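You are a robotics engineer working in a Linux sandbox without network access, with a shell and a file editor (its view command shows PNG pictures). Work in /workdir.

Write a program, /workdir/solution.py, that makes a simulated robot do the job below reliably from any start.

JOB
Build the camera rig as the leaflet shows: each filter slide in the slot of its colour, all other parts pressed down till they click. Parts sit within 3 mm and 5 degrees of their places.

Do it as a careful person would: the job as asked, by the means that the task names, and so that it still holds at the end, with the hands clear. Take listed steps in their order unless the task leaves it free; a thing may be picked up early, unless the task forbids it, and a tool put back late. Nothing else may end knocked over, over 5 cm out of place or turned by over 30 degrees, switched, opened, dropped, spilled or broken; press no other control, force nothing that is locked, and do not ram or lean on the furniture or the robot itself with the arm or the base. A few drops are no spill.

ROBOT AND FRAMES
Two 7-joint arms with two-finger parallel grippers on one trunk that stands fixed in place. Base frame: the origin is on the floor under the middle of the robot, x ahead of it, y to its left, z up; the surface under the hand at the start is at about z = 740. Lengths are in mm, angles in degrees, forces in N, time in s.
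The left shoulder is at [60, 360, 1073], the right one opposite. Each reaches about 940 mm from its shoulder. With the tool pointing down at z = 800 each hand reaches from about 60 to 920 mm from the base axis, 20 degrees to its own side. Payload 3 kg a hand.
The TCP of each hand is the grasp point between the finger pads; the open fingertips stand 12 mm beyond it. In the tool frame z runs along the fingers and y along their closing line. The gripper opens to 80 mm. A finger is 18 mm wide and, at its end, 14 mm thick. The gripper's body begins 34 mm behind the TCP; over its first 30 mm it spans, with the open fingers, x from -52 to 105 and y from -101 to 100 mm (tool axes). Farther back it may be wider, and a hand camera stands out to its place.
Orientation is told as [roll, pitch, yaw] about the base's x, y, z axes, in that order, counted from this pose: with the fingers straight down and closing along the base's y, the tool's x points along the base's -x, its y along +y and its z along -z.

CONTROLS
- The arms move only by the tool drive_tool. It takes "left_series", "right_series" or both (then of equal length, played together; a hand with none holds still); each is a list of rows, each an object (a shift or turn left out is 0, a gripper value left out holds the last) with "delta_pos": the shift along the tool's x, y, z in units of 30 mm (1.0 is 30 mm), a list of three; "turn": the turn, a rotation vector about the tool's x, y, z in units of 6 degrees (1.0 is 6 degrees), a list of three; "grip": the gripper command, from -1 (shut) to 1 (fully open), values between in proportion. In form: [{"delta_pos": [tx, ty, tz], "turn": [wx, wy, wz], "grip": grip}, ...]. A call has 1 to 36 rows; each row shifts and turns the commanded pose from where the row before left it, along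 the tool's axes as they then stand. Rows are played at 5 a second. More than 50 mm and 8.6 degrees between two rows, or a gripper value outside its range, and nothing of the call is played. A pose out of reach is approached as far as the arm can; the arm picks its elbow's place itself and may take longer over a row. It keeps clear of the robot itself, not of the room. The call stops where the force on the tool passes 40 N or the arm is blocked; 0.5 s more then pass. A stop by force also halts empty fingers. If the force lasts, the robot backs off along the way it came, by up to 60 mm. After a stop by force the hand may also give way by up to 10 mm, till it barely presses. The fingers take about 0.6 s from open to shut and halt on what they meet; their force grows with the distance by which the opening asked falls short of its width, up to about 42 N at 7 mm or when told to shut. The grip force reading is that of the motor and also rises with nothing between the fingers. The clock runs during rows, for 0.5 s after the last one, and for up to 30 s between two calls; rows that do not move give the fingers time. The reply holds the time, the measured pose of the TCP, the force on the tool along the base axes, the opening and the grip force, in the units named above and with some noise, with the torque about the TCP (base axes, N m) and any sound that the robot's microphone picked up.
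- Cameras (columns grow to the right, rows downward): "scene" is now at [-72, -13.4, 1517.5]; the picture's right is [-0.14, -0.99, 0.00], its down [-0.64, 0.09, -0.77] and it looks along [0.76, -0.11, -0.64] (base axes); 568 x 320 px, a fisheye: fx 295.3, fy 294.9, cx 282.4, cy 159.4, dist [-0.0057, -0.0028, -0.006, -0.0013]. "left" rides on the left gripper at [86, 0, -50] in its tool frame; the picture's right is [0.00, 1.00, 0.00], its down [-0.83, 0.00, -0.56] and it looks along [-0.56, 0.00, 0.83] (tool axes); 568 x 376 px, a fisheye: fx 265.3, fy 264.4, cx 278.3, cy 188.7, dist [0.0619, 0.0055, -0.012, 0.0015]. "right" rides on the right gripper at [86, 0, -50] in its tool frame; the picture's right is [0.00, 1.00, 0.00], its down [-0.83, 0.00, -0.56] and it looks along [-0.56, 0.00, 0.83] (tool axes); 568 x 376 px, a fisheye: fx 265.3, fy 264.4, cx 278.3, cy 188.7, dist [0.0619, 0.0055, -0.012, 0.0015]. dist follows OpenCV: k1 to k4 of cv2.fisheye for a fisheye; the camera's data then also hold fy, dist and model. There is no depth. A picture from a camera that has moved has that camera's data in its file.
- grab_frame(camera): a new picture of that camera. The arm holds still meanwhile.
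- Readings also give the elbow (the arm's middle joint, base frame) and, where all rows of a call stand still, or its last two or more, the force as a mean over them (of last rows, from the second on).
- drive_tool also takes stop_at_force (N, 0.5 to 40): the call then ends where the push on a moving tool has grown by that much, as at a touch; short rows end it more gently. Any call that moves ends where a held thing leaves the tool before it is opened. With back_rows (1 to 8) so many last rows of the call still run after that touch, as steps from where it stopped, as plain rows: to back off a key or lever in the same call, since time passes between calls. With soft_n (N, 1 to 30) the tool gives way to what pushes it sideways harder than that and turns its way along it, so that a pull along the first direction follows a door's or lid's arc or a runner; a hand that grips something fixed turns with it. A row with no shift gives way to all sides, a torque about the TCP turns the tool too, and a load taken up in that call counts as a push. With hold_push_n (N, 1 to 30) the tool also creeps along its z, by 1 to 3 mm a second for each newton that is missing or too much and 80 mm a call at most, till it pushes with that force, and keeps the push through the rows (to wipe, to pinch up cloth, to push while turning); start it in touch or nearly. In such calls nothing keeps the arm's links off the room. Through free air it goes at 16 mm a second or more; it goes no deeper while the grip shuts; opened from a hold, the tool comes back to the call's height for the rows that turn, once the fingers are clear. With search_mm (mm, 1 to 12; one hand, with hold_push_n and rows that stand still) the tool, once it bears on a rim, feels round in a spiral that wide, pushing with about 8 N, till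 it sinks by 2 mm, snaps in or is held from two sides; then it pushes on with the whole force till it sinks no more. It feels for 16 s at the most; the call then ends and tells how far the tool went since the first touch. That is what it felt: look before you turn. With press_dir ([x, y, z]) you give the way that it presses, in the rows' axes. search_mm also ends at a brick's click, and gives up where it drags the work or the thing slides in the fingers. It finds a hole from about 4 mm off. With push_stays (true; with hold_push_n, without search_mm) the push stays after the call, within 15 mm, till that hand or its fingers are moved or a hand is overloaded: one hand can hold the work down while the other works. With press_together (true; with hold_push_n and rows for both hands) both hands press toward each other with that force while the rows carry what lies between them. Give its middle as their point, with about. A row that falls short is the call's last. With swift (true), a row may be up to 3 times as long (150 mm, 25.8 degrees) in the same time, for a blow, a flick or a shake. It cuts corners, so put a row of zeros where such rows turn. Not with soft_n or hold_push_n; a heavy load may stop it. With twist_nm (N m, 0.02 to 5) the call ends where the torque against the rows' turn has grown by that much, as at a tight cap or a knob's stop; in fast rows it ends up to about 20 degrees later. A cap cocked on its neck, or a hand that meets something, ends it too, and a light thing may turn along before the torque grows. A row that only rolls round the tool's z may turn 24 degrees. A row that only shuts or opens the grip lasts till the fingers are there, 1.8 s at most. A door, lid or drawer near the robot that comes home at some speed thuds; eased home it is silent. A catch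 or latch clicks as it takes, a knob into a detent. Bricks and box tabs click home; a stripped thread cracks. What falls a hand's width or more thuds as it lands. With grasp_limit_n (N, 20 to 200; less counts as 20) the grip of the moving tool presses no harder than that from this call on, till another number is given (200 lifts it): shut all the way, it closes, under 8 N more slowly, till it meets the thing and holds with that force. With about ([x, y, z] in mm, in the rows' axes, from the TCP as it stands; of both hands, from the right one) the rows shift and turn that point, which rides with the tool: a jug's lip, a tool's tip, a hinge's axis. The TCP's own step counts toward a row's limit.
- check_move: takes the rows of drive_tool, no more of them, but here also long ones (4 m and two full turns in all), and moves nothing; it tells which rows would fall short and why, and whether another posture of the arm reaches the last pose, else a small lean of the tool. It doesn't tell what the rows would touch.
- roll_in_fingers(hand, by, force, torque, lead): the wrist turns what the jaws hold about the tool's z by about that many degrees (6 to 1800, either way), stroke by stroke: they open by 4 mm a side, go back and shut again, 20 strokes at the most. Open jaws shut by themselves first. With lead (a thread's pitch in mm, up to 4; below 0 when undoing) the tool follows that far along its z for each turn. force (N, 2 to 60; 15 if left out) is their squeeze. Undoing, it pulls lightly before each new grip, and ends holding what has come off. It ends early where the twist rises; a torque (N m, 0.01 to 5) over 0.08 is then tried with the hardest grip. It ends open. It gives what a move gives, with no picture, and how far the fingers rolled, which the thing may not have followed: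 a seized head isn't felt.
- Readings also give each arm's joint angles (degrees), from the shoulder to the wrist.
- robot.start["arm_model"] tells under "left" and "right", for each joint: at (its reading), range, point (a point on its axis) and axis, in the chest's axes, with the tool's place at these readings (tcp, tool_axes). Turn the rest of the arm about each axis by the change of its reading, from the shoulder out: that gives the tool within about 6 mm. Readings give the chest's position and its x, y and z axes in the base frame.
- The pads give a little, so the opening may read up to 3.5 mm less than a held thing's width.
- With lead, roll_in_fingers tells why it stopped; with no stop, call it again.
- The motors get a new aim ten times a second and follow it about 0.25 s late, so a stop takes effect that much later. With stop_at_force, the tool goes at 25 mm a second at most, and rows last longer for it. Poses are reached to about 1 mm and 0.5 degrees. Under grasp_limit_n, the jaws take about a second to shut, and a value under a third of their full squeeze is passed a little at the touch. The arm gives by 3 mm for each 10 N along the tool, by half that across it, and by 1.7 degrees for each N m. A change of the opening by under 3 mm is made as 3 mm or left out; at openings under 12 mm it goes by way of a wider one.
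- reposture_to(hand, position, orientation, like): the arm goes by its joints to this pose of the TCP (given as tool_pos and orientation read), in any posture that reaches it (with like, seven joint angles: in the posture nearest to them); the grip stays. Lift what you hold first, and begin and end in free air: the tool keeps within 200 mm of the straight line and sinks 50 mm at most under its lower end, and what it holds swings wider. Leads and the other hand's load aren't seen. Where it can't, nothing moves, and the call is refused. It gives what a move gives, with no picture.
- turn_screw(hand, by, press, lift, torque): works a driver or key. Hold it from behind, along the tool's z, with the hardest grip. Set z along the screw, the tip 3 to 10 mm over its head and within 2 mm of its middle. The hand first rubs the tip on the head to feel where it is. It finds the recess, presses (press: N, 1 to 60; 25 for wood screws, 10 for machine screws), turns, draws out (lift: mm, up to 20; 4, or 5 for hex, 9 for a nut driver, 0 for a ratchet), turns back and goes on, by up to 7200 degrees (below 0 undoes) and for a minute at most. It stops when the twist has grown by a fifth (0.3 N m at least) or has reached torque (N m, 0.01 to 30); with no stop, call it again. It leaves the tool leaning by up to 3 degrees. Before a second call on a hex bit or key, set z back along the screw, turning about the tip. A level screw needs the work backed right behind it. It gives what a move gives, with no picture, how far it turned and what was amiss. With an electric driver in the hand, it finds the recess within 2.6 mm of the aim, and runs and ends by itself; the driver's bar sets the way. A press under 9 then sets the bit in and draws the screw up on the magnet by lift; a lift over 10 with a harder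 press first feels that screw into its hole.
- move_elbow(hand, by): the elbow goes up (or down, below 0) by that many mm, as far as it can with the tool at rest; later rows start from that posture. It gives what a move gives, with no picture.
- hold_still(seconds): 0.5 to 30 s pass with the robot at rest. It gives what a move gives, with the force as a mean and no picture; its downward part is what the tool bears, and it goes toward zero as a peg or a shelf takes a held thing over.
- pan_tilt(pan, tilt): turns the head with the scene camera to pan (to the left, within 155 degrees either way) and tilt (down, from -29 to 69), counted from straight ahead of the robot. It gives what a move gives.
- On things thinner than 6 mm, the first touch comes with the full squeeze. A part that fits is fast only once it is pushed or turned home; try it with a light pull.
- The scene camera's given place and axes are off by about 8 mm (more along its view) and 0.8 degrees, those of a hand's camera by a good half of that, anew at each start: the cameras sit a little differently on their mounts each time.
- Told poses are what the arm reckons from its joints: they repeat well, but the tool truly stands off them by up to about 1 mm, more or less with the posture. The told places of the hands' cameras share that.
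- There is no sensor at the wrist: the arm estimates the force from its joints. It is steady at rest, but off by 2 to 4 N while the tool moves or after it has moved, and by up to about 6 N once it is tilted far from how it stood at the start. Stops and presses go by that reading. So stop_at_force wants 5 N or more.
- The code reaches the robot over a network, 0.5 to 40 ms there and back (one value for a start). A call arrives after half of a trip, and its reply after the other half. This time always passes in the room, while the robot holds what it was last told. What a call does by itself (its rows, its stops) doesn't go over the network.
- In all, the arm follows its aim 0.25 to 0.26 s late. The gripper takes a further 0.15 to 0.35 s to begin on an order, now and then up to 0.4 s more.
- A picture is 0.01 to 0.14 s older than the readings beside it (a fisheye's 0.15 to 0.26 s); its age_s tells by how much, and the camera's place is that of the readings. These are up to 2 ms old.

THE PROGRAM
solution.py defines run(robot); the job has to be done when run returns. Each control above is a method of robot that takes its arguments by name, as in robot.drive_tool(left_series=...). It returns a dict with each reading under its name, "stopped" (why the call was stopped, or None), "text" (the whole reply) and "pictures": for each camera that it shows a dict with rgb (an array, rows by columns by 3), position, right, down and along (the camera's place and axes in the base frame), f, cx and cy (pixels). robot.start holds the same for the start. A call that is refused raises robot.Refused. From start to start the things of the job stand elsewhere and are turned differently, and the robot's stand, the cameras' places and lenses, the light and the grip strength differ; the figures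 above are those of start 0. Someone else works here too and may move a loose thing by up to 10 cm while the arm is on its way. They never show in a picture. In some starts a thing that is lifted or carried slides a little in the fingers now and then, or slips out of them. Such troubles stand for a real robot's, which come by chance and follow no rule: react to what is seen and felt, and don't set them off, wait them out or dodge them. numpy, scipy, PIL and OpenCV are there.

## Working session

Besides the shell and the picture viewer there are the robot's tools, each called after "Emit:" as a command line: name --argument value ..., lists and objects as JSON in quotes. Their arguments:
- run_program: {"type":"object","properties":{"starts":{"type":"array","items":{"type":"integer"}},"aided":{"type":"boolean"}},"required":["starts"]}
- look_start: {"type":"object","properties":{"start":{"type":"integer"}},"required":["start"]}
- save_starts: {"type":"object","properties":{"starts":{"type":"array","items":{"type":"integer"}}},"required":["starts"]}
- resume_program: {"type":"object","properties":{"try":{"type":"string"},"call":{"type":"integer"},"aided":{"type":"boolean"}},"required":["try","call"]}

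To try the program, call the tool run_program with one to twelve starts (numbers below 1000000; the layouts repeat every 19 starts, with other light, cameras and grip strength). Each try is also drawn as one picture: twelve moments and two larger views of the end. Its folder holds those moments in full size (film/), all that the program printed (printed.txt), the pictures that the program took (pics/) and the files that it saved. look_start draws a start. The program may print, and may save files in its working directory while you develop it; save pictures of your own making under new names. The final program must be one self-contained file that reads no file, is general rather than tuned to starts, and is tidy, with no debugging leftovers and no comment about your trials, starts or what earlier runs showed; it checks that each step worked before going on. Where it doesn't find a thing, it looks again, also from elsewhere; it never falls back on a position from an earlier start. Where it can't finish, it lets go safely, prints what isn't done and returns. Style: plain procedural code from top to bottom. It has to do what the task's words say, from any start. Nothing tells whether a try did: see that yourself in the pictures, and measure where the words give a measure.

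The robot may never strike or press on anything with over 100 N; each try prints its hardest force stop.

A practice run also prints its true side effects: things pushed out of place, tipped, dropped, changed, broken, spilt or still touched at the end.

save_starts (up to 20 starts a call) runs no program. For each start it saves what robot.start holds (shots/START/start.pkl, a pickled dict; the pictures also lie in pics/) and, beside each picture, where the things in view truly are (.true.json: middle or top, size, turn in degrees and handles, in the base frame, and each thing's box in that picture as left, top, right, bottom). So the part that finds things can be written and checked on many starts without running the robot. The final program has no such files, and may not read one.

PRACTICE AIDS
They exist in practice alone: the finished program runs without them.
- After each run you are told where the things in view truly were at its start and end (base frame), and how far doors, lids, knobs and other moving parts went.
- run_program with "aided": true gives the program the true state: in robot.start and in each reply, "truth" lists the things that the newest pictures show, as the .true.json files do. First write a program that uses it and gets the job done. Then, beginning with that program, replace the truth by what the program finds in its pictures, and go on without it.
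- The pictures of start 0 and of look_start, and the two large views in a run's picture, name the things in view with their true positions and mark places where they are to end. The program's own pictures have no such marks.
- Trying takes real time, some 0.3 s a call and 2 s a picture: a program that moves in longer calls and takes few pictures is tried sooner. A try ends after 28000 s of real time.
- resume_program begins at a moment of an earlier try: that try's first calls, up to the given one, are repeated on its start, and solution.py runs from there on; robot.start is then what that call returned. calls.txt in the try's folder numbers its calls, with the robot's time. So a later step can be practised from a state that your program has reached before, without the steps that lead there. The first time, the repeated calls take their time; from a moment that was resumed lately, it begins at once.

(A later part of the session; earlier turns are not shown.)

```bash
cd /workdir; cat src/d_arms.py src/e_vision.py
```

```text
# ---------------------------------------------------------------- the arms

SHOULDERS = {"left": np.array([60, 360, 1073.0]), "right": np.array([60, -360, 1073.0])}
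SIGNS = {"left": np.array([-1, 1, -1, 1, -1, 1, -1.0]), "right": np.ones(7)}
LOWEST = np.array([-164, -99, -164, 22, -164, -33, -209.0])
HIGHEST = np.array([164, 99, 164, 174, 164, 179, 119.0])
UPPER_ARM, FOREARM, WRIST = np.array([82.5, 0, 316]), np.array([-82.5, 0, 384]), np.array([-88, 0, 207.0])
DOWNWARD = np.diag([-1.0, 1, -1])
LENS = np.array([86.0, 0, -50])

# Balls (x, y, z, radius) that cover the upper arm, the elbow, the forearm, the wrist and the hand.
BALLS = [np.array(balls, float) for balls in (
    [(0, 0, 130, 75), (20, 0, 230, 70)],
    [(0, -50, 0, 62), (0, 50, 0, 62), (-82, 0, 90, 65)],
    [(0, 0, -210, 62), (0, -45, -150, 58), (0, 45, -150, 58), (0, -70, -75, 48), (0, 70, -75, 48),
     (0, -75, 0, 55), (0, 0, 0, 58), (0, 75, 0, 55)],
    [(-88, 0, -30, 55), (-88, 0, 30, 52)],
    [(0, -65, -140, 42), (0, 65, -130, 42), (0, 0, -135, 50), (0, -72, -72, 48), (0, -24, -72, 44),
     (0, 24, -72, 44), (0, 72, -72, 48), (94, 0, -68, 30), (-40, 0, -65, 28), (55, 0, -88, 18),
     (0, -46, -12, 26), (0, 46, -12, 26), (0, -16, -10, 24), (0, 16, -10, 24)])]
RADII = np.vstack(BALLS)[:, 3]
ARM_BALLS = len(RADII) - len(BALLS[-1])


def about(axis, angles):
    """Rotation matrices about a unit axis by an array of angles in radians."""
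    cross = np.cross(np.eye(3), axis)
    angles = np.asarray(angles)[..., None, None]
    return np.eye(3) + np.sin(angles) * cross + (1 - np.cos(angles)) * (cross @ cross)


def links(hand, joints):
    """Poses of the upper arm, the elbow, the forearm, the wrist and the tool."""
    a = np.moveaxis(np.radians(joints * SIGNS[hand]), -1, 0)
    upper = pose(SHOULDERS[hand], about(Z, a[0]) @ about(Y, a[1]) @ about(Z, a[2]))
    elbow = upper @ pose(UPPER_ARM, about(Y, a[3]))
    forearm = elbow @ pose(FOREARM, about(Z, a[4]))
    wrist = forearm @ pose(rotation=about(Y, a[5]))
    return upper, elbow, forearm, wrist, wrist @ pose(WRIST, about(Z, a[6]))


def balls_of(hand, joints):
    return np.concatenate([carry(frame, balls[:, :3]) for frame, balls in zip(links(hand, joints), BALLS)], -2)


def arm_of(hand, joints=None):
    """Centre and radius of each ball of an arm, as it stands or in all the given postures."""
    centres = balls_of(hand, joints_of(hand) if joints is None else joints)
    return np.c_[centres.reshape(-1, 3), np.resize(RADII, centres.size // 3)]


def postures(hand, tool):
    """Joint angles that put the tool at a pose: all branches, for a sweep of the last joint."""
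    last = np.radians(np.arange(LOWEST[6] + 8, HIGHEST[6] - 7, 3.0)) * SIGNS[hand][6]
    wrist = tool[:3, :3] @ about(Z, -last)
    reach = tool[:3, 3] - wrist @ WRIST - SHOULDERS[hand]
    cosine = (((reach ** 2).sum(1) - UPPER_ARM @ UPPER_ARM - FOREARM @ FOREARM)
              / (2 * np.linalg.norm(UPPER_ARM) * np.linalg.norm(FOREARM)))
    found = []
    with np.errstate(invalid="ignore"):
        bend = np.arccos(cosine) + np.arctan2(*UPPER_ARM[::2]) - np.arctan2(*FOREARM[::2])
        inner, outer = about(Y, -bend) @ UPPER_ARM + FOREARM, np.einsum("nij,ni->nj", wrist, reach)
        for side in (1, -1):
            nod = side * np.arccos(inner[:, 2] / np.hypot(*outer.T[::2])) - np.arctan2(*outer.T[::2])
            nod = (nod + 2) % (2 * np.pi) - 2
            turned = np.einsum("nij,nj->ni", about(Y, nod), outer)
            twist = np.angle((inner[:, 0] + 1j * inner[:, 1]) * (turned[:, 0] - 1j * turned[:, 1]))
            upper = wrist @ about(Y, -nod) @ about(Z, -twist) @ about(Y, -bend)
            for lean in (1, -1):
                found.append(np.c_[np.arctan2(lean * upper[:, 1, 2], lean * upper[:, 0, 2]),
                                   lean * np.arccos(upper[:, 2, 2]),
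                                   np.arctan2(lean * upper[:, 2, 1], -lean * upper[:, 2, 0]), bend, twist, nod, last])
    joints = np.degrees(np.vstack(found)) * SIGNS[hand]
    return joints[((joints > LOWEST + 7) & (joints < HIGHEST - 7)).all(1)]


def strain(hand, joints):
    """How awkward postures are: near a joint's end, or with the elbow low, far back or inward."""
    ends = np.maximum(1 - np.minimum(joints - LOWEST, HIGHEST - joints) / 35, 0)
    elbow = links(hand, joints)[1][..., :3, 3] - SHOULDERS[hand]
    inward = -elbow[..., 1] * np.sign(SHOULDERS[hand][1])
    return (3 * (ends ** 2).sum(-1) + ((330 - elbow[..., 2]) / 250) ** 2 + (joints[..., 0] / 120) ** 2
            + (np.maximum(inward - 130, 0) / 100) ** 2 + (np.minimum(elbow[..., 0], 0) / 100) ** 2)


def tool_of(hand):
    rotation = Rotation.from_euler("xyz", WORLD.state[hand + "_orientation"], degrees=True)
    return pose(WORLD.state[hand + "_tool_pos"], rotation.as_matrix() @ DOWNWARD)


def joints_of(hand):
    return np.array(WORLD.state[hand + "_joint angles"], float)


def width_of(hand):
    return WORLD.state[hand + "_grip_width"]


def bearing_of(hand, point):
    """The direction in which a point lies from a shoulder."""
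    return np.degrees(np.arctan2(*(point - SHOULDERS[hand])[1::-1]))


def lowered(model, frame):
    """A pose moved straight down till the model touches the table."""
    return raised(frame, WORLD.table - carry(frame, model.corners)[:, 2].min())


def others(*left_out):
    """Model and pose of each thing whose place is known."""
    return [(thing.model, thing.frame) for thing in WORLD.things
            if thing.frame is not None and all(thing is not one for one in left_out)]


def skin_of(scene):
    return cKDTree(np.vstack([[-1000 * Z]] + [carry(frame, model.skin) for model, frame in scene]))


def obstacles(*left_out):
    """Points on the skin of those things."""
    return skin_of(others(*left_out))


def obstacles_in_turn(part):
    """The obstacles as they stand when this part's turn has come."""
    return skin_of(others(part, *part.earlier)
                   + [(one.model, WORLD.stand.frame @ one.seat) for one in part.earlier if not one.built])


def arm_room(centres, radii, things, other_arm=None):
    """Least distance of each set of balls from the things and from the other arm's balls."""
    room = things.query(centres, distance_upper_bound=200)[0]
    if other_arm is not None:
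        room = np.minimum(room, (np.linalg.norm(centres[..., None, :] - other_arm[:, :3], axis=-1)
                                 - other_arm[:, 3]).min(-1))
    return (room - radii).min(-1)


def hand_room(tool, opening, things):
    """Least distance of the gripper from the things and the table."""
    gripper = gripper_of(round(opening))
    near = things.data[things.query_ball_point(carry(tool, -Z * 70), 190)]
    return min(gap(gripper, carry(inverse(tool), near)).min(initial=50),
               carry(tool, gripper.corners)[:, 2].min() - WORLD.table + 1.2)


def stance(hand, track, things, other_arm=None):
    """Cost and postures of the easiest way to follow a short track of tool poses, or None."""
    chain, cost = [], 0
    for tool in track:
        joints = postures(hand, tool)
        if not len(joints):
            return None
        if chain:
            change = np.abs(chain[-1][:, None] - joints).max(2)
            joints, cost = joints[change.argmin(1)], cost + np.maximum(change.min(1) - 22, 0) / 6
        chain.append(joints)
    chain = np.stack(chain, 1)
    cost = cost + strain(hand, chain).max(1) + np.abs(chain[:, 0] - joints_of(hand)).max(1) / 250
    best = np.argsort(cost)[:12]
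    centres = balls_of(hand, chain[best])[..., :ARM_BALLS, :]
    room = np.minimum(arm_room(centres, RADII[:ARM_BALLS], things, other_arm),
                      (centres[..., 2] - RADII[:ARM_BALLS]).min(-1) - WORLD.table).min(1)
    cost = np.where(room > 15, cost[best] + np.maximum(45 - room, 0) / 20, np.inf)
    return Record(cost=cost.min(), joints=chain[best[cost.argmin()]]) if cost.min() < 9 else None


def hazard(tools):
    """How bad it would be if a part slipped out of a hand at these poses: high up, near the table's edge or far out.

    It may fall straight down or fly on along the fingers.
    """
    points = tools[..., :3, 3]
    height, ahead = points[..., 2] - WORLD.table, points + 150 * tools[..., :3, 2]
    near_edge = np.maximum(0.7 * height + 60 - np.minimum(inland(points), inland(ahead)), 0)
    far_out = np.maximum(np.linalg.norm(np.abs(points[..., :2]) - SHOULDERS["left"][:2], axis=-1) - 710, 0)
    return (height / 220) ** 2 + (near_edge / 60) ** 2 + (far_out / 60) ** 2


def free_way(hand, goal, first_trial):
    """Postures through which an arm comes to the goal posture clear of everything, a load by the safest way."""
    start, part = joints_of(hand), WORLD.held[hand]
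    things, other_arm = obstacles(part), arm_of(OTHER[hand])
    share, ways = np.linspace(0, 1, 49), []
    for trial in range(first_trial, 400):
        detour = RANDOM.normal(size=7) * np.array([15, 15, 15, 20, 20, 20, 8]) * min(trial / 40, 2)
        knots = [0, 1] if trial == 0 else [0, 0.5, 1] if trial % 2 else [0, 0.17, 0.83, 1]
        corners = np.array([start + (goal - start) * knot + detour * (0 < knot < 1) for knot in knots])
        corners[1:-1] = np.clip(corners[1:-1], LOWEST + 10, HIGHEST - 10)
        ways.append(Record(corners=corners, length=np.abs(np.diff(corners, axis=0)).max(1).sum(),
                           joints=np.stack([np.interp(share, knots, angles) for angles in corners.T], 1)))
    load = np.zeros((0, 3))
    if part:
        skin = part.model.skin
        load = carry(inverse(part.grasp.tool), skin[np.unique(np.round(skin / 25), axis=0, return_index=True)[1]])
        ways.sort(key=lambda way: (way.length + 30) * (1 + hazard(links(hand, way.joints)[-1]).mean()))
    radii = np.r_[RADII, np.full(len(load), 12)]

    def room(joints):
        """Room from things and from the table."""
        centres = np.concatenate([balls_of(hand, joints), carry(links(hand, joints)[-1], load)], -2)
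        return np.c_[arm_room(centres, radii, things, other_arm), (centres[..., 2] - radii).min(-1) - WORLD.table - 70]

    at_start, at_goal = np.minimum(room(np.array([start, goal])) - 4, 35)
    needed = np.minimum(np.minimum(at_start + 80 * share[:, None], at_goal + 80 * (1 - share[:, None])), 35)
    for way in ways:
        if (room(way.joints) >= needed).all():
            return [joints for a, b in zip(way.corners, way.corners[1:])
                    for joints in np.linspace(a, b, int(np.abs(b - a).max() / 55) + 2)[1:]]
    raise NoWay(f"the {hand} arm finds no free way")


def call(method, **arguments):
    """One call to the robot; notes readings, clicks and where a held part is, and tells why it was stopped."""
    WORLD.state = getattr(WORLD.robot, method)(**arguments)
    WORLD.clicks += any(line.startswith("heard") and ("snap" in line or "click" in line)
                        for line in WORLD.state["text"].splitlines())
    stopped = WORLD.state["stopped"]
    for hand, part in WORLD.held.items():
        if part:
            part.frame = tool_of(hand) @ inverse(part.grasp.tool)
            if width_of(hand) < 0.5 or "left the tool" in (stopped or ""):
                raise Setback(note_slip(hand, part))
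    return stopped


def note_slip(hand, part):
    """Feels whether a part that has slipped is gone or still caught in the fingers; notes and tells which."""
    WORLD.state = WORLD.robot.hold_still(seconds=2)
    if width_of(hand) > 0.5 and WORLD.state[hand + "_grasp_force"] > 10:
        part.grasp.exact = False
        return f"the {part.name} has slipped in the fingers"
    WORLD.held[hand], part.last = None, lowered(part.model, part.frame)
    part.frame, part.fallen = None, True
    return f"the {part.name} has left the fingers"


def travel(hand, goal):
    """Goes through free air to a posture; by a wider way if the robot refuses one."""
    for first_trial in (0, 20, 40, 60):
        if np.abs(goal - joints_of(hand)).max() < 4:
            return
        try:
            for joints in free_way(hand, goal, first_trial):
                tool = links(hand, joints)[-1]
                angles = Rotation.from_matrix(tool[:3, :3] @ DOWNWARD).as_euler("xyz", degrees=True)
                if call("reposture_to", hand=hand, position=tool[:3, 3].tolist(), orientation=angles.tolist(),
                        like=joints.tolist()):
                    raise Setback(f"the {hand} arm was stopped on its way")
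            return
        except WORLD.robot.Refused:
            continue
    raise NoWay(f"the {hand} arm is refused its way")


def drive(hand, target, pace=25, pause=0, **options):
    """Goes straight to a pose, by pace a row, and waits there for some rows; tells why it was stopped."""
    start = tool_of(hand)
    shift, twist = target[:3, 3] - start[:3, 3], turn_of(start[:3, :3].T @ target[:3, :3])
    count = min(int(max(np.linalg.norm(shift) / pace, np.linalg.norm(twist) / 5)) + 1, 30)
    rows = [{"delta_pos": (shift @ start[:3, :3] @ turn(twist * i / count) / count / 30).tolist(),
             "turn": (twist / count / 6).tolist()} for i in range(count)]
    return call("drive_tool", **{hand + "_series": rows + [{}] * pause}, **options)


def shift(hand, step):
    """Shifts the commanded pose a little and waits; gives the force on the tool."""
    row = {"delta_pos": (step @ tool_of(hand)[:3, :3] / 30).tolist()}
    call("drive_tool", **{hand + "_series": [row, {}, {}]})
    return np.array(WORLD.state[hand + "_contact_force"])


def set_grip(hand, opening):
    call("drive_tool", **{hand + "_series": [{"grip": float(opening / 40 - 1)}, {}, {}]})


def park(hand):
    """Takes an arm out of the way, high up on its own side."""
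    tool = pose([430, SHOULDERS[hand][1] * 1.3, WORLD.table + 380], DOWNWARD)
    if apart(tool_of(hand), tool)[0] > 30:
        joints = postures(hand, tool)
        travel(hand, joints[(strain(hand, joints) + np.abs(joints - joints_of(hand)).max(1) / 250).argmin()])


# ---------------------------------------------------------------- pictures

def project(view, points):
    """Pixels of points in a fisheye view."""
    local = (points - view.frame[:3, 3]) @ view.frame[:3, :3]
    side = np.hypot(local[..., 0], local[..., 1]) + 1e-9
    angle = np.arctan2(side, local[..., 2])
    bent = angle * np.polyval(view.bend, np.minimum(angle, 1.3) ** 2)
    return local[..., :2] * (bent / side)[..., None] * view.focal + view.centre


def rays_of(view, pixels):
    flat = (pixels - view.centre) / view.focal
    angle = bent = np.linalg.norm(flat, axis=-1, keepdims=True) + 1e-9
    for _ in range(5):
        angle = bent / np.polyval(view.bend, angle ** 2)
    return np.concatenate([flat / bent * np.sin(angle), np.cos(angle)], -1) @ view.frame[:3, :3].T


def sample(image, pixels):
    """Values of an image at a two-dimensional array of pixels; zero outside it."""
    return cv2.remap(image, pixels.astype(np.float32), None, cv2.INTER_LINEAR)


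def looks_of(colours):
    """How dark, orange, blue and green colours are; all about zero for the bare table."""
    level = colours.mean(-1, keepdims=True)
    hues = colours @ np.array([[0.71, -0.71, -0.41], [0, 0, 0.82], [-0.71, 0.71, -0.41]]) / (level + 0.15)
    return np.concatenate([np.clip((0.78 - level) / 0.42, 0, 1), np.clip((hues - 0.1) / 0.25, 0, 1.4)],
                          -1).astype(np.float32)


def lighting(rgb, valid):
    """The colour that the lit table has across a picture: a smooth fit to its bright pixels."""
    down, right = np.indices(valid.shape) / 250 - np.reshape(valid.shape, (2, 1, 1)) / 500
    terms = np.dstack([np.ones(valid.shape), down, right, down ** 2, down * right, right ** 2])
    pixels, basis = rgb[valid][::11], terms[valid][::11]
    level = np.log(pixels.min(1) + 1)
    weights = np.r_[np.percentile(level, 82), np.zeros(5)]
    for _ in range(3):
        lit = np.abs(level - basis @ weights - 0.02) < 0.15
        weights = np.linalg.solve(basis[lit].T @ basis[lit] + np.diag([1e-3] + [40] * 5), basis[lit].T @ level[lit])
    return (np.exp(terms @ weights)[..., None] * np.median(pixels[lit] / np.exp(basis[lit] @ weights)[:, None], 0))


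def robot_mask(view, hand, shape):
    """Pixels that show the grippers or the other arm."""
    rays = rays_of(view, np.indices((shape[1] // 4, shape[0] // 4)).T.reshape(-1, 2) * 4 + 1.5)
    eye = view.frame[:3, 3]
    grippers = [(gripper_of(round(width_of(one)), False), tool_of(one)) for one in HANDS]
    hidden = np.isfinite(render(grippers, eye, rays)[0])
    centres = balls_of(OTHER[hand], joints_of(OTHER[hand]))[:ARM_BALLS] - eye
    ahead = np.maximum(rays @ centres.T, 0)
    hidden |= ((centres ** 2).sum(1) - ahead ** 2 < RADII[:ARM_BALLS] ** 2).any(1)
    hidden = cv2.dilate(hidden.reshape(shape[0] // 4, -1).astype(np.uint8), np.ones((3, 3)))
    return cv2.resize(hidden, shape[::-1], interpolation=cv2.INTER_NEAREST) > 0


def view_of(picture, hand):
    """A picture with its camera's pose, scaled so that the lit table is about 1 in each colour."""
    rgb = np.asarray(picture["rgb"], np.float32)
    axes = np.array([picture["right"], picture["down"], picture["along"]]).T
    view = Record(hand=hand, told=pose(carry(tool_of(hand), LENS), Rotation.from_matrix(axes).as_matrix()),
                  focal=np.array([picture["f"], picture["fy"]]), centre=np.array([picture["cx"], picture["cy"]]),
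                  bend=np.r_[picture["dist"][::-1], 1])
    remount(view)
    rows, columns = np.indices(rgb.shape[:2])
    valid = np.hypot(columns - view.centre[0], rows - view.centre[1]) < 1.08 * view.focal[0]
    valid[:2] = valid[-2:] = valid[:, :2] = valid[:, -2:] = False
    valid &= ~robot_mask(view, hand, rgb.shape[:2])
    view.valid = valid.astype(np.float32)
    view.plain = cv2.GaussianBlur(np.float32(rgb / np.maximum(lighting(rgb, valid), 20)), (0, 0), 0.7)
    retone(view)
    return view


def retone(view):
    """Corrects a view's colours by its camera's tone."""
    view.smooth = view.plain ** WORLD.tones[view.hand]
    view.looks = looks_of(view.smooth) * view.valid[..., None]


def remount(view):
    """Corrects a view's pose by how its camera sits on the hand."""
    offset = WORLD.mounts[view.hand]
    view.frame = view.told @ pose(offset[:3], turn(offset[3:]))


def look(hand):
    return view_of(WORLD.robot.grab_frame(camera=hand)["pictures"][hand], hand)


def render(scene, origin, rays):
    """Depth and colour along rays into a list of (model, pose); the table's colour where none is met."""
    depth, colour = np.full(len(rays), np.inf), np.ones((len(rays), 3))
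    for model, frame in scene:
        hit, paint = cast(model, frame, origin, rays)
        nearer = hit < depth
        depth[nearer], colour[nearer] = hit[nearer], paint[nearer]
    return depth, colour


def visible_edges(model, frame, view, scene):
    """Points on the edges that the view should show, with the colour step across each."""
    eye, rotation = view.frame[:3, 3], frame[:3, :3]
    sight = unit(model.core - carry(inverse(frame), eye))
    facing = (model.sides * sight[:, None]).sum(2) < 0
    shown = facing & ~model.buried
    kept = np.flatnonzero(shown.any(1))
    first = shown[kept].argmax(1)
    near, far = model.sides[kept, first], model.sides[kept, 1 - first]
    crease, outline = shown[kept].all(1), ~facing[kept].all(1)
    across = unit(np.cross(model.along[kept], sight[kept]))
    across *= np.sign((across * (far - near * (far * near).sum(1, keepdims=True))).sum(1, keepdims=True))
    points = carry(frame, model.core[kept] + model.radius[kept] * np.where(outline[:, None], across, unit(near + far)))
    across, owner = across @ rotation.T, model.owner[kept]
    distance = np.linalg.norm(points - eye, axis=1)
    rays = unit(points + 0.001 * distance[:, None] * across - eye)
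    depth, beyond = cast(model, frame, eye, rays, owner)
    other_depth, other_colour = render(scene, eye, rays)
    beyond = np.where((other_depth <= depth)[:, None], other_colour, beyond)
    own = model.colours[model.first[owner]]
    inside = shade(own, near @ rotation[2])
    beyond = np.where(crease[:, None], shade(own, far @ rotation[2]), beyond)
    contrast = np.linalg.norm(beyond - inside, axis=1) / np.linalg.norm(beyond + inside, axis=1)
    pixels = project(view, points)
    tangent = project(view, points + model.along[kept] @ rotation.T) - pixels
    normal = unit(tangent[:, ::-1] * [1, -1])
    normal *= np.sign((normal * (project(view, points + across) - pixels)).sum(1, keepdims=True))
    good = (np.minimum(depth, other_depth) > distance - 1.0) & (contrast > 0.11) & (points[:, 2] > WORLD.table - 3)
    if good.any():
        good &= sample(view.valid, pixels[None])[0] > 0.99
    weight = np.minimum(contrast / 0.45, 1) * np.minimum(np.linalg.norm(tangent, axis=1) / 1.2, 1)
    return Record(points=points[good], pixels=pixels[good], normal=normal[good],
                  step=unit(beyond - inside)[good], weight=weight[good], contrast=contrast[good])


def edge_peaks(view, edges, reach):
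    """Along each edge's normal, how strongly and exactly where the picture steps as expected."""
    steps = np.arange(-reach - 2, reach + 3)
    profile = sample(view.smooth, edges.pixels[:, None] + steps[:, None] * edges.normal[:, None])
    level = np.linalg.norm(profile[:, 1:-1], axis=2)[:, 1:-1] + 0.25
    slope = ((profile[:, 2:] - profile[:, :-2]) * edges.step[:, None]).sum(2)
    before, here, after = slope[:, :-2], slope[:, 1:-1], slope[:, 2:]
    strength = np.clip(here / level / (0.45 * edges.contrast[:, None]) - 0.2, 0, 1) * (here >= before) * (here > after)
    fraction = 0.5 * (after - before) / np.maximum(2 * here - before - after, 1e-6)
    return strength, steps[2:-2] + np.clip(fraction, -0.5, 0.5)


def edge_motion(view, edges, pivot):
    """Pixels that each edge moves along its normal for each mm and degree about the pivot."""
    shift = np.stack([((project(view, edges.points + 0.1 * axis) - edges.pixels) * edges.normal).sum(1) / 0.1
                      for axis in (X, Y, Z)], 1)
    return np.hstack([shift, np.radians(np.cross(edges.points - pivot, shift))])


def nearest_peak(strength, place, shift, width):
    """For each edge, the offset to its best peak near the shift and how well that one fits."""
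    offset = place - shift[:, None]
    quality = strength / (1 + (offset / width) ** 2) ** 2
    best = quality.argmax(1)
    rows = np.arange(len(best))
    return offset[rows, best], quality[rows, best]


def edge_terms(model, frame, view, scene, pivot, reach):
    """For the edges in a view: peaks, motion with the thing, motion with the camera, and weights."""
    edges = visible_edges(model, frame, view, scene)
    if not len(edges.points):
        return [np.zeros((0, n)) for n in (2 * reach + 1, 2 * reach + 1, 6, 6)] + [np.zeros(0)]
    with_camera = -edge_motion(view, edges, view.frame[:3, 3]) @ np.kron(np.eye(2), view.frame[:3, :3])
    return [*edge_peaks(view, edges, reach), edge_motion(view, edges, pivot), with_camera, edges.weight]


def leeway(shift, twist, axes=np.eye(3)):
    """Columns of the errors to be expected in a pose, along and about these axes."""
    return np.kron(np.eye(2), axes) * np.r_[shift, twist]


def best_step(strength, place, motion, weight, errors):
    """Among random steps within the leeway, the one that brings most edges near to peaks."""
    reach = strength.shape[1] // 2
    field = (strength[:, None] / (1 + ((np.arange(-reach, reach + 1)[:, None] - place[:, None]) / 2) ** 2)).max(2)
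    field = np.pad(field * weight[:, None], ((0, 0), (1, 1)))
    best = np.zeros((1, 6))
    for scale in (1, 0.4, 0.15):
        trials = np.vstack([best, best[RANDOM.integers(len(best), size=600)] + scale * RANDOM.normal(size=(600, 6))])
        shifts = np.clip(np.rint(trials @ errors.T @ motion.T).astype(int) + reach + 1, 0, 2 * reach + 2)
        score = field[np.arange(len(field)), shifts].sum(1) - 0.3 * (trials ** 2).sum(1)
        best = trials[np.argsort(-score)[:6]]
    return errors @ best[0]


def fit(thing, frame, views, errors, pivot=None):
    """The pose near a given one that puts a thing's edges on those in the views, and the share found."""
    if not views:
        return frame, 0.0
    scene, prior, total = others(thing), np.linalg.inv(errors @ errors.T), np.zeros(6)
    pivot = carry(frame, thing.model.middle) if pivot is None else pivot
    for reach, widths in ((18, (2.5, 2)), (6, (2, 1.5, 1.2)), (4, (1, 1))):
        terms = [edge_terms(thing.model, frame, view, scene, pivot + total[:3], reach) for view in views]
        strength, place, motion, _, weight = map(np.concatenate, zip(*terms))
        if weight.sum() < 12:
            return frame, 0.0
        step = best_step(strength, place, motion, weight, errors) if reach > 10 else np.zeros(6)
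        for width in np.repeat(widths, 3):
            offset, quality = nearest_peak(strength, place, motion @ step, width)
            pull = motion.T * quality * weight * 0.5
            step += np.linalg.solve(pull @ motion + prior, pull @ offset - prior @ (total + step))
        frame, total = nudge(frame, step, pivot + total[:3]), total + step
    return frame, quality @ weight / weight.sum()


def calibrate(things, views, errors, stages):
    """Finds how the cameras sit on the hands together with the poses of things, each within its errors."""
    prior = block_diag(*[np.linalg.inv(one @ one.T) for one in errors])
    total = np.zeros(len(prior))
    for reach, width in stages:
        normal, pulls = prior.copy(), -prior @ total
        for (index, thing), view in itertools.product(enumerate(things, 2), views):
            strength, place, motion, with_camera, weight = edge_terms(
                thing.model, thing.frame, view, others(thing), middle_of(thing), reach)
            shift = np.zeros(len(weight))
            if reach > 10 and weight.sum() > 30:
                shift = motion @ best_step(strength, place, motion, weight, leeway([6, 6, 6], [0.5, 0.5, 1]))
            offset, quality = nearest_peak(strength, place, shift, width)
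            columns = np.r_[np.arange(6) + 6 * HANDS.index(view.hand), np.arange(6) + 6 * index]
            motion = np.c_[with_camera, motion]
            pull = motion.T * quality * weight * 0.2
            normal[np.ix_(columns, columns)] += pull @ motion
            pulls[columns] += pull @ (offset + shift)
        steps = np.linalg.solve(normal, pulls).reshape(-1, 6)
        total += steps.ravel()
        for hand, step in zip(HANDS, steps):
            WORLD.mounts[hand] = WORLD.mounts[hand] + step
        for thing, step in zip(things, steps[2:]):
            thing.frame = nudge(thing.frame, step, middle_of(thing))
        for view in views:
            remount(view)
```

```bash
cd /workdir; cat src/f_finding.py src/g_planning.py
```

```text
# ---------------------------------------------------------------- finding things

DOUBTS = (0, 0.04, 0.08, 0.12, 0.16)  # by how much less a match may score, search after search


def level_grid(middle, cell, count):
    """A level square of points, count cells to each side of the middle."""
    return middle + np.insert(np.indices((2 * count + 1,) * 2).transpose(1, 2, 0) - count, 2, 0, 2) * cell


def seen_at(view, points, cell, scene, telling=np.ones(4)):
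    """A view's telling looks at a level grid of points, and which of them are fit to judge by.

    Unfit are those on the robot, those against the floor and those where the scene may look alike or stands in front.
    """
    eye, pixels = view.frame[:3, 3], project(view, points)
    sight = (points - eye).reshape(-1, 3)
    depth, colour = render(scene, eye, unit(sight))
    hidden = np.isfinite(depth) & ((depth < np.linalg.norm(sight, axis=1)) | (looks_of(colour) @ telling > 0.1)
                                   | (telling[0] > 0))
    beyond = eye + sight * (WORLD.table - eye[2]) / sight[0, 2]
    hidden |= (inland(beyond) < 0) & (beyond[:, 0] < 950)
    hidden = cv2.dilate(hidden.reshape(points.shape[:2]).astype(np.uint8), np.ones((3, 3)))
    known = (sample(view.valid, pixels) > 0.99) & (hidden == 0)
    blur = 0.35 * cell * view.focal[0] / np.linalg.norm(sight.mean(0))
    return sample(cv2.GaussianBlur(view.looks, (0, 0), blur), pixels) * known[..., None] * telling, known


def likeness(thing, frames, views, cells=30, shifts=0):
    """How like the views (0 to 1) a thing looks at each pose and each level shift; and those shifts."""
    model, cell, half = thing.model, thing.model.size / cells, int(1.4 * cells)
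    points = level_grid(np.mean([carry(frame, model.middle) for frame in frames], 0), cell, half + shifts)
    inner = points[shifts:len(points) - shifts, shifts:len(points) - shifts]
    match, total, margin = 0, 1e-6, np.ones((cells // 4 * 2 + 1,) * 2)
    for view in views:
        seen, known = seen_at(view, points, cell, others(thing), thing.telling)
        rays = unit(inner - view.frame[:3, 3]).reshape(-1, 3)
        depth, colour = map(np.array, zip(*[cast(model, frame, view.frame[:3, 3], rays) for frame in frames]))
        inside = np.isfinite(depth).astype(np.float32)
        wanted = looks_of(colour) * thing.telling * inside[..., None]
        around = np.array([cv2.dilate(one.reshape(inner.shape[:2]), margin).ravel() for one in inside])
        layers = np.dstack([seen, 0.9 * known + 0.1, (seen ** 2).sum(2)]).astype(np.float32)
        windows = sliding_window_view(layers, inner.shape[:2], (0, 1)).reshape(-1, 6, len(rays))
        match += 2 * wanted.transpose(0, 2, 1).reshape(len(frames), -1) @ windows[:, :4].reshape(len(windows), -1).T
        total += (wanted ** 2).sum(2) @ windows[:, 4].T + around @ windows[:, 5].T
    return match / total, level_grid(0, cell, shifts).reshape(-1, 3)


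def views_on(point, size, views, count):
    """The views that show the surroundings of a point best."""
    def worth(view):
        sight = point - view.frame[:3, 3]
        shown = sample(view.valid, project(view, level_grid(point, size / 3, 3))).mean()
        return shown ** 2 * -unit(sight)[2] / np.linalg.norm(sight)

    ranked = sorted(views, key=worth, reverse=True)
    return [view for view in ranked[:count] if worth(view) > 0.2 * worth(ranked[0])]


def table_map(views, telling=np.ones(4), height=8):
    """A grid of points over the table, the mean looks of each, and whether any view shows it."""
    points = level_grid(np.array([700, 0, WORLD.table + height]), 8.0, 95)
    marks, counts = 0, 0
    for view in views:
        seen, known = seen_at(view, points, 8.0, others(), telling)
        known &= unit(points - view.frame[:3, 3])[..., 2] < -0.5
        marks, counts = marks + np.linalg.norm(seen, axis=2) * known, counts + known
    return points, marks / np.maximum(counts, 1), counts > 0


def outline_table(views):
    """Notes the table's outline: the rectangle round the largest bright patch, out to the end of the arms' reach."""
    WORLD.outline = np.array([[1, 0, -1005.0]])
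    points, marks, shown = table_map(views)
    bright = np.uint8(shown & (marks < 0.03) & (inland(points) > 0))
    labels = cv2.connectedComponents(cv2.erode(bright, np.ones((3, 3))))[1]
    patch = np.float32(points[labels == np.bincount(labels[labels > 0]).argmax()][:, :2])
    sides = ConvexHull(cv2.boxPoints(cv2.minAreaRect(patch))).equations
    WORLD.outline = np.vstack([WORLD.outline, sides[sides[:, 0] < 0.7]])


def inland(points):
    """How far points lie within the table's outline."""
    return -(points[..., :2] @ WORLD.outline[:, :2].T + WORLD.outline[:, 2]).max(-1)


def blots(thing, views):
    """Places on the table that have a thing's colours and belong to no known thing."""
    points, marks, _ = table_map(views, thing.telling, 40 if thing.slide else 8)
    marks *= inland(points) > 0
    peaks = cv2.GaussianBlur(marks, (0, 0), 2.2) - cv2.GaussianBlur(marks, (0, 0), 10)
    found = []
    while peaks.max() > (0.06 if thing.slide else 0.12) and len(found) < 24:
        found.append(points.reshape(-1, 3)[peaks.argmax()])
        peaks[np.linalg.norm(points - found[-1], axis=2) < 60] = 0
    return found


def guesses_at(thing, views, place, count, turns):
    """Likeness and pose for each way of resting near a place, by the views that show it best."""
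    shown = views_on(place, thing.model.size, views, count)
    frames = [pose([*place[:2], WORLD.table], turn(Z * yaw)) @ rest
              for rest in thing.rests for yaw in np.linspace(*thing.yaws, turns, endpoint=False)]
    if not shown:
        return [(0, frames[0])]
    scores, shifts = likeness(thing, frames, shown, 12, 12)
    return [(score.max(), pose(shifts[score.argmax()]) @ frame) for score, frame in zip(scores, frames)]


def propped(thing, frame):
    """Poses near a resting one in which a thing leans on another."""
    twists = [lean * turn(Z * bearing) @ X for lean in (12, 26) for bearing in range(0, 360, 60)]
    return [lowered(thing.model, nudge(frame, np.r_[0, 0, 0, twist], carry(frame, thing.model.middle)))
            for twist in twists]


def greenness(frame, views):
    """How green the views are where a battery at this pose has its band, which alone tells its top from its foot."""
    total = 0
    for view, side in itertools.product(views, (-1, 1)):
        band = carry(frame, np.array([(x, 26 * side, z) for x in range(-10, 11, 5) for z in (59, 61, 63)]))
        facing = max(unit(view.frame[:3, 3] - band[7]) @ frame[:3, 1] * side, 0)
        colour = sample(view.smooth * view.valid[..., None], project(view, band)[None]).mean((0, 1))
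        total += facing * colour @ [-1, 2, -1]
    return total


def find(thing, views, places, doubt=0):
    """Looks for a thing resting near any of these places and, if it is there, notes its pose."""
    if len(places) > 3:
        places = sorted(places, key=lambda place: -max(score for score, _ in guesses_at(thing, views, place, 2, 9)))
    guesses = sorted((guess for place in places[:3] for guess in guesses_at(thing, views, place, 3, 30)),
                     key=lambda guess: -guess[0])
    starts, results, cell = [], [], thing.model.size / 12
    for score, frame in guesses:
        if len(starts) == 8 or score < max(guesses[0][0] - 0.14, 0.35) - doubt:
            break
        if not any(same_pose(thing, frame, earlier, 3 * cell, 26) for earlier in starts):
            starts.append(frame)
    trials = [(frame, 1.5) for frame in starts + [thing.last] if frame is not None]
    if thing.fallen:
        trials += [(frame, 6) for start in starts[:2] for frame in propped(thing, start)]
    for frame, tilt in trials:
        shown = views_on(carry(frame, thing.model.middle), thing.model.size, views, 4)
        frame, support = fit(thing, frame, shown, leeway([0.6 * cell, 0.6 * cell, 3], [tilt, tilt, 5]))
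        like = likeness(thing, [frame], shown)[0].item() if shown else 0
        if like + support > thing.sure - doubt:
            results.append((3 * like + support - tilt / 50, frame))
    if not results:
        return False
    thing.frame = max(results, key=lambda result: result[0])[1]
    if thing.name == "battery":
        shown = views_on(middle_of(thing), thing.model.size, views, 4)
        ends = thing.frame, thing.frame @ pose(2 * thing.model.middle, turn(180 * X))
        thing.frame = max(ends, key=lambda frame: greenness(frame, shown))
    return True


def same_pose(thing, one, two, distance, angle):
    """Whether two poses of a thing are this near to each other, or its twin's is."""
    return any(np.all(np.array(apart(one, two @ pose(rotation=turn(Z * half)), thing.model.middle)) < (distance, angle))
               for half in ((0, 180) if thing.twin else (0,)))


def aimed(point, distance, bearing, dip):
    """The tool's pose whose camera looks at a point, clear of the fingers, along a bearing and down by dip."""
    tilt = turn(Z * bearing) @ turn(Y * (dip - 68))
    sight = turn(Z * bearing) @ turn(Y * dip) @ X
    return pose(point - distance * sight, tilt @ DOWNWARD) @ pose(-LENS)


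def look_from(hand, tools, other_arm=None):
    """A view from the first of these poses that an empty hand reaches easily, or None."""
    things, refusals = obstacles(), 0
    other_arm = arm_of(OTHER[hand]) if other_arm is None else other_arm
    for tool in tools:
        if WORLD.held[hand] or refusals == 6:
            break
        way = hand_room(tool, 80, things) > 30 and stance(hand, [tool], things, other_arm)
        if way and way.cost < 5 and arm_room(balls_of(hand, way.joints[0]), RADII, things, other_arm) > 25:
            try:
                travel(hand, way.joints[0])
            except NoWay:
                refusals += 1
                continue
            if width_of(hand) < 70:
                set_grip(hand, 80)
            drive(hand, tool, pause=2)
            return look(hand)
    return None


def look_around(hand, point, distance, bearings):
    """Views of a point from about these bearings, counted from the shoulder's; failing that, from farther round."""
    choices = [*itertools.product((0, 60, 140), (1, 0.7, 0.4), (58, 70, 46)),
               *itertools.product((0, 60), (1.6, 2.2), (70, 58))]
    views = [look_from(hand, [aimed(point, distance + farther, bearing_of(hand, point) + bearing * share, dip)
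                              for farther, share, dip in choices]) for bearing in bearings]
    return [view for view in views if view]


def sweep(height):
    """Views of the whole table from above, by each hand over its own half."""
    views = []
    for hand, side in zip(HANDS, (1, -1)):
        park(OTHER[hand])
        for x, y, bearing, dip in ((520, 400, 0, 80), (820, 330, 0, 72), (800, 40, -30, 70), (500, 100, -80, 76),
                                   (420, 400, -70, 82)):
            point = np.array([x, y * side, WORLD.table])
            views.append(look_from(hand, [aimed(point, height, bearing * side, dip - less) for less in (0, 8, 16)]))
    return [view for view in views if view]


def find_holder(views):
    """Fits the holder under the slides that stand in it."""
    holder = WORLD.holder
    frames = [part.frame @ pose([x, 0, -4.5]) for part in WORLD.parts for x in (-24, 24)
              if part.slide and part.frame is not None and abs(part.frame[2, 3] - WORLD.table - 4.5) < 8
              and part.frame[2, 2] > 0.95]
    fits = [fit(holder, frame, views_on(frame[:3, 3], 60, views, 4), leeway([2, 2, 1], [1, 1, 2])) for frame in frames]
    holder.frame = max(fits, key=lambda result: result[1], default=(holder.frame,))[0]


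def find_missing(views, doubt=0):
    """Looks in these views for each thing whose place is not known: the stand, the slides, the large ones."""
    if WORLD.stand.frame is None:
        find(WORLD.stand, views, blots(WORLD.stand, views), doubt)
    for part in sorted(WORLD.parts, key=lambda part: (not part.slide, -part.model.size)):
        if part.frame is None and not part.built:
            if not part.slide and WORLD.holder.frame is None:
                find_holder(views)
            find(part, views, blots(part, views), doubt)


def learn_tones(views):
    """Finds for each camera the power that gives the stand its known grey."""
    points = level_grid(middle_of(WORLD.stand), 6.0, 25)
    for hand in HANDS:
        powers = [1.0]
        for view in (view for view in views if view.hand == hand):
            eye = view.frame[:3, 3]
            seen = sample(view.plain.mean(2) * view.valid, project(view, points)).ravel()
            wanted = render([(WORLD.stand.model, WORLD.stand.frame)], eye, unit(points - eye).reshape(-1, 3))[1].mean(1)
            kept = (seen > 0.1) & (seen < 0.85) & (np.abs(wanted - np.mean(GREY)) < 0.02)
            powers += list(np.log(wanted[kept]) / np.log(seen[kept]))
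        WORLD.tones[hand] = float(np.clip(np.median(powers), 0.85, 1.7))
    for view in views:
        retone(view)


def survey():
    """Finds the table, the stand and the leaflet, learns how the cameras sit, then finds the parts."""
    stand, leaflet, views = WORLD.stand, WORLD.leaflet, []
    for height, doubt in zip((450, 400, 520, 430), DOUBTS):
        views += sweep(height)
        outline_table(views)
        if all([thing.frame is not None or find(thing, views, blots(thing, views), doubt)
                for thing in (stand, leaflet)]):
            break
    if stand.frame is None:
        raise Setback("the stand is not to be seen")
    prints, leaflet.model = leaflet.model, model_of(easel_solids(), 8)
    for hand in HANDS[::-1]:
        park(OTHER[hand])
        views += look_around(hand, middle_of(stand), 300, (-80, 0, 80))
    calibrate([stand], views, [leeway([5] * 3, [0.6] * 3)] * 2 + [leeway([20] * 3, [3] * 3)],
              [(18, 2), (14, 2), (6, 2), (5, 1.5), (4, 1), (4, 1)])
    WORLD.table = stand.frame[2, 3]
    learn_tones(views)
    if leaflet.frame is not None:
        leaflet.frame = fit(altered(leaflet, model=prints), leaflet.frame, views, leeway([5, 5, 2], [0.5, 0.5, 1]))[0]
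    find_missing(views)
    for doubt in DOUBTS[1:]:
        if any(part.frame is None for part in WORLD.parts):
            find_missing(sweep(RANDOM.uniform(380, 450)), doubt)


# ---------------------------------------------------------------- planning

APPROACH = 90


def openings_for(part, tool, width):
    """The openings at which the gripper clears a part that is this wide between the fingers."""
    skin = carry(inverse(tool), part.model.skin)
    return [opening for opening in (min(round(width) + 22, 80), min(round(width) + 11, 80))
            if gap(gripper_of(opening), skin).min() > 2.5]


def grasps_of(part):
    """All ways to hold a part: the tool's pose in the part's frame, and the openings that clear the part."""
    if part.grasps is None:
        part.grasps = []
        for site, flip in itertools.product(part.sites, (1, -1)):
            lever = np.linalg.norm(np.cross(part.heart - site.point, site.axis))
            for angle in range(-min(site.fan, 165), site.fan + 1, 15):
                along, across = turn(site.axis * angle) @ site.toward, site.axis * flip
                for back in (0, 3):
                    tool = pose(site.point - back * along, np.c_[np.cross(across, along), across, along])
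                    skin = carry(inverse(tool), part.model.skin) + np.array([[3, 0, -2], [-3, 0, -2]])[:, None]
                    openings = openings_for(part, tool, site.width)
                    if openings and gap(gripper_of(round(site.width) + 4), skin).min() > 0.5:
                        part.grasps.append(Record(tool=tool, width=site.width, openings=openings, firm=site.firm,
                                                  exact=True, cost=site.cost + (lever / 40) ** 2 + back / 6))
                        break
    return part.grasps


def skewed_grasps(part):
    """Grasps turned about the upright. They reach farther, but serve only to fetch a resting part nearer."""
    found = []
    for grasp, skew in itertools.product(grasps_of(part), (-36, -24, -12, 12, 24, 36)):
        tool = nudge(grasp.tool, np.r_[0, 0, 0, part.frame[2, :3] * skew], grasp.tool[:3, 3])
        openings = part.frame[2] @ tool[:, 2] < -0.45 and openings_for(part, tool, grasp.width + abs(skew) / 2)
        if openings:
            found.append(altered(grasp, tool=tool, openings=openings, exact=False,
                                 cost=grasp.cost + 1 + abs(skew) / 18))
    return found


def hold_at(hand, frame, grasp, things, lift):
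    """How well a hand can hold a part at a pose, come and go along its fingers, and lift it; or None."""
    tool = frame @ grasp.tool
    if tool[2, 2] > -0.45:
        return None
    room, opening = max((min(hand_room(tool, opening, things), 9), opening) for opening in grasp.openings)
    in_hand = any(part and part.grasp is grasp for part in WORLD.held.values())
    way = room > (0.3 if in_hand else 2.2) and stance(hand, [backed(tool, APPROACH), tool, raised(tool, lift)], things)
    if not way:
        return None
    cost = way.cost + grasp.cost + 4 * (1 + tool[2, 2]) + 3 / max(room - 1, 1) + 0.5 * (opening < grasp.width + 15)
    return Record(hand=hand, frame=frame, grasp=grasp, opening=opening, joints=way.joints, cost=cost)


def picks_of(part, grasps, things):
    """The holds in which a resting part can be taken; a grasp too deep for the table is made shallower."""
    found = []
    for grasp in grasps:
        tool = part.frame @ grasp.tool
        lowest = carry(tool, gripper_of(grasp.openings[-1]).corners)[:, 2].min() - WORLD.table
        lack = np.clip(1.4 - lowest, 0, 12)
        grasp = altered(grasp, tool=pose(lack * part.frame[2, :3]) @ grasp.tool, cost=grasp.cost + lack / 6)
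        found += [hold_at(hand, part.frame, grasp, things, 60) for hand in HANDS]
    return sorted(filter(None, found), key=lambda hold: hold.cost)


def picks_in_turn(part):
    """The holds, good enough to carry a part, that are open when its turn has come."""
    return [pick for pick in picks_of(part, grasps_of(part), obstacles_in_turn(part)) if pick.cost < 7]


def fingertips_on(part):
    """Ways to set the shut fingertips well inside the top of a part that lies low, told as grasps."""
    heart = carry(part.frame, part.heart)
    eye = heart + 5000 * Z
    rays = unit(level_grid(heart, 3.0, 15).reshape(-1, 3) - eye)
    tops = eye + rays * np.minimum(cast(part.model, part.frame, eye, rays)[0], 6000)[:, None]
    inside = cv2.distanceTransform(np.uint8(tops[:, 2] > tops[:, 2].max() - 3).reshape(31, 31), cv2.DIST_L2, 3)
    point = tops[(np.minimum(inside.ravel(), 4) - np.linalg.norm(tops - heart, axis=1) / 30).argmax()]
    rotations = [turn(Z * bearing) @ turn(-Y * lean) @ turn(Z * roll) @ DOWNWARD
                 for bearing in range(0, 360, 15) for lean in (2, 12, 25, 38) for roll in (0, 180)]
    tools = [pose(point, rotation) @ pose([9 * np.sign(rotation[2, 0]), 0, -12]) for rotation in rotations]
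    return [Record(tool=inverse(part.frame) @ tool, width=0, openings=[0], exact=False, cost=1 + 4 * part.skids)
            for tool in tools if point[2] < WORLD.table + 60]


def outlying(point):
    """How far a point lies from the part of the table where the arms work easily."""
    return np.linalg.norm(point[:2] - np.clip(point[:2], (420, -360), (600, 360)))


def effort(part, frame):
    """What it would cost to take a part up from a pose, counting how far out that lies."""
    picks = picks_of(altered(part, frame=frame), grasps_of(part), obstacles(part))
    return min([pick.cost for pick in picks] + [10]) + outlying(carry(frame, part.model.middle)) / 40


def hauls_of(part):
    """Holds, each with a pull, that draw a resting part over the table to a better place; the best first."""
    things, skin, pulls = obstacles(part), carry(part.frame, part.model.skin), []
    for bearing, length in itertools.product(range(0, 360, 15), (40, 70, 100, 140)):
        steps = np.linspace(0.15, 1, 6)[:, None] * length * (turn(Z * bearing) @ X)
        room = things.query(skin + steps[:, None])[0].min(1)
        if room.min() > min(6, things.query(skin)[0].min()) and inland(skin + steps[-1]).min() > 40:
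            pulls.append((100 / room[-1] + outlying(middle_of(part) + steps[-1]) / 40 + RANDOM.uniform(0, 0.7), steps))
    holds = picks_of(part, grasps_of(part) + skewed_grasps(part) + fingertips_on(part), things)[:14]
    found, now = [], effort(part, part.frame)
    for cost, steps in sorted(pulls, key=lambda pull: pull[0]):
        for hold in sorted(holds, key=lambda hold: hold.cost + RANDOM.uniform(0, 1)):
            tools = pose(steps) @ part.frame @ hold.grasp.tool
            if (all(hand_room(raised(tool, 6), hold.opening, things) > 5 for tool in tools)
                    and stance(hold.hand, tools[[0, 2, 5]], things)):
                gain = now - effort(part, pose(steps[-1]) @ part.frame)
                found.append(altered(hold, pull=steps[-1], gain=gain, cost=hold.cost + cost - gain))
                break
        if len(found) == 8:
            break
    return sorted(found, key=lambda haul: haul.cost)


def seats_of(part):
    """The poses in which a part is built in."""
    return [WORLD.stand.frame @ part.seat @ pose(rotation=turn(Z * half)) for half in (0, 180)[:1 + part.twin]]


def lift_of(part):
    """How high over its seat a part is clear of the whole rig."""
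    return max([49] + [one.seat[2, 3] + one.model.corners[:, 2].max() for one in part.earlier]) - part.seat[2, 3] + 30


def between_hands(one, two):
    """Least distance between two grippers that hold one part."""
    return min(gap(gripper_of(a.opening), carry(inverse(a.grasp.tool) @ b.grasp.tool, gripper_of(b.opening).skin)).min()
               for a, b in ((one, two), (two, one)))


def crowding(one, two):
    """The cost of two holds on one part being near to each other."""
    room = between_hands(one, two)
    return 12 / room if room >= 5 else np.inf


def free_spots(part, radius):
    """Points of the table before the robot, the emptiest and most central first."""
    spots = level_grid(np.array([560, 0, WORLD.table]), 40.0, 8).reshape(-1, 3)
    room = np.minimum(cKDTree(obstacles(part).data[:, :2]).query(spots[:, :2])[0], inland(spots) - 40)
    cost = np.maximum(radius - room, 0) / 25 + ((spots - [520, 0, WORLD.table]) ** 2).sum(1) / 220 ** 2
    return [(spots[i], room[i]) for i in np.argsort(cost)]


def meeting_of(part, give, take, things):
    """A pose in the air, low over a free spot, at which a part passes well from one hold to the other; or None."""
    inward = [unit([0.25, -np.sign(SHOULDERS[hold.hand][1]) * 0.7, -0.67]) for hold in (give, take)]
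    facing = Rotation.align_vectors(np.vstack([inward, X * 0.01]), [give.grasp.tool[:3, 2], take.grasp.tool[:3, 2],
                                                                    X * 0.01])[0].as_matrix()
    spots, found = free_spots(part, 90)[:12], []
    for trial in range(60):
        spot, height = spots[RANDOM.integers(len(spots))][0], RANDOM.uniform(110, 200 + 2 * trial)
        rotation = turn(RANDOM.normal(size=3) * [12, 30, 15] * min(trial / 10, 1.5)) @ facing
        frame = pose(spot + Z * height, rotation) @ pose(-part.model.middle)
        ways, other_arm = [], None
        for hold in (give, take):
            tool = frame @ hold.grasp.tool
            way = stance(hold.hand, [tool, backed(tool, APPROACH)], things, other_arm)
            if not way or hand_room(tool, 80, things) < 30:
                break
            ways.append(way)
            other_arm = arm_of(hold.hand, way.joints)
        if len(ways) == 2 and things.query(carry(frame, part.model.corners))[0].min() > 40:
            risk = hazard(frame @ np.array([give.grasp.tool, take.grasp.tool])).max()
            found.append(Record(frame=frame, give=ways[0].joints[0], take=ways[1].joints[1],
                                cost=ways[0].cost + ways[1].cost + risk))
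        if len(found) == 8:
            break
    return min(found, key=lambda meeting: meeting.cost, default=None)


def passing(part, gives, takes, things, best=None):
    """The best way to pass a part from one of these holds to one of those, if it beats the best so far."""
    pairs = [(give.cost + take.cost + 5, give, take) for give in gives for take in takes if give.hand != take.hand]
    meetings = 0
    for cost, give, take in sorted(pairs, key=lambda pair: pair[0]):
        if meetings > (8 if best else 30) or (best and cost > best.cost - 0.3):
            break
        cost += crowding(give, take)
        if cost < (best.cost if best else np.inf):
            meeting, meetings = meeting_of(part, give, take, things), meetings + 1
            cost += max(meeting.cost - 2.5, 0) if meeting else np.inf
        if cost < (best.cost if best else np.inf):
            best = Record(pick=give, next=take, meeting=meeting, cost=cost)
    return best


def route(part, picks):
    """The best way from one of these holds to the part's seat, or None.

    It leads there directly, or by way of the other hand, or else by way of the other hand and back.
    """
    if not picks:
        return None
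    things, seats, lift = obstacles_in_turn(part), seats_of(part), lift_of(part)
    pairs = [(pick, hold_at(pick.hand, seat, pick.grasp, things, lift)) for pick in picks for seat in seats
             if pick.grasp.firm]
    best = min((Record(pick=pick, next=setting, meeting=None, cost=pick.cost + setting.cost)
                for pick, setting in pairs if setting), key=lambda plan: plan.cost, default=None)
    settings = [hold_at(hand, seats[0], grasp, things, lift)
                for hand in HANDS for grasp in grasps_of(part) if grasp.firm]
    settings = sorted(filter(None, settings), key=lambda hold: hold.cost)
    best = passing(part, picks, settings, things, best)
    if best:
        return best
    relays = [Record(hand=hand, grasp=grasp, opening=grasp.openings[0])
              for hand in {OTHER[pick.hand] for pick in picks} for grasp in grasps_of(part)]
    for relay in relays:
        onward = [setting for setting in settings if setting.hand != relay.hand][:6]
        relay.cost = relay.grasp.cost + 5 + min((one.cost + crowding(relay, one) for one in onward), default=np.inf)
    return passing(part, picks[:8], [relay for relay in relays if relay.cost < 20], things)


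def resting_place(part, hand):
    """The hold in which to put a held part on a free spot, so that it lies well for the rig; or None."""
    things, holds = obstacles(part), []
    rests = [(rest, 0) for rest in part.rests if carry(rest, part.heart)[2] < 40]
    for rotation in (part.frame[:3, :3], DOWNWARD @ part.grasp.tool[:3, :3].T):
        rest = lowered(part.model, pose(-rotation @ part.model.middle, rotation))
        rests.append((raised(rest, -WORLD.table), 20))
    for (spot, room), (rest, cost), yaw in itertools.product(free_spots(part, 130)[:36:3], rests, range(0, 360, 30)):
        frame = pose(spot + 3 * Z, turn(Z * yaw)) @ rest
        tipping = np.degrees(np.arccos(min(frame[2, :3] @ part.frame[2, :3], 1)))
        if room > part.model.size + 10 and (part.grasp.exact or tipping < 20 or cost):
            hold = hold_at(hand, frame, part.grasp, things, 60)
            holds += [altered(hold, cost=hold.cost + cost + tipping / 30 + 150 / room)] if hold else []
    holds.sort(key=lambda hold: hold.cost + RANDOM.uniform(0, 1.5))
    for hold in holds[:12]:
        held_at, part.frame = part.frame, raised(hold.frame, -3)
        plan = route(part, picks_in_turn(part))
        part.frame, hold.cost = held_at, hold.cost + (plan.cost if plan else 15)
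        if plan and plan.cost < 12 and hold.cost < 28:
            return hold
    return min(holds[:12], key=lambda hold: hold.cost, default=None)
```

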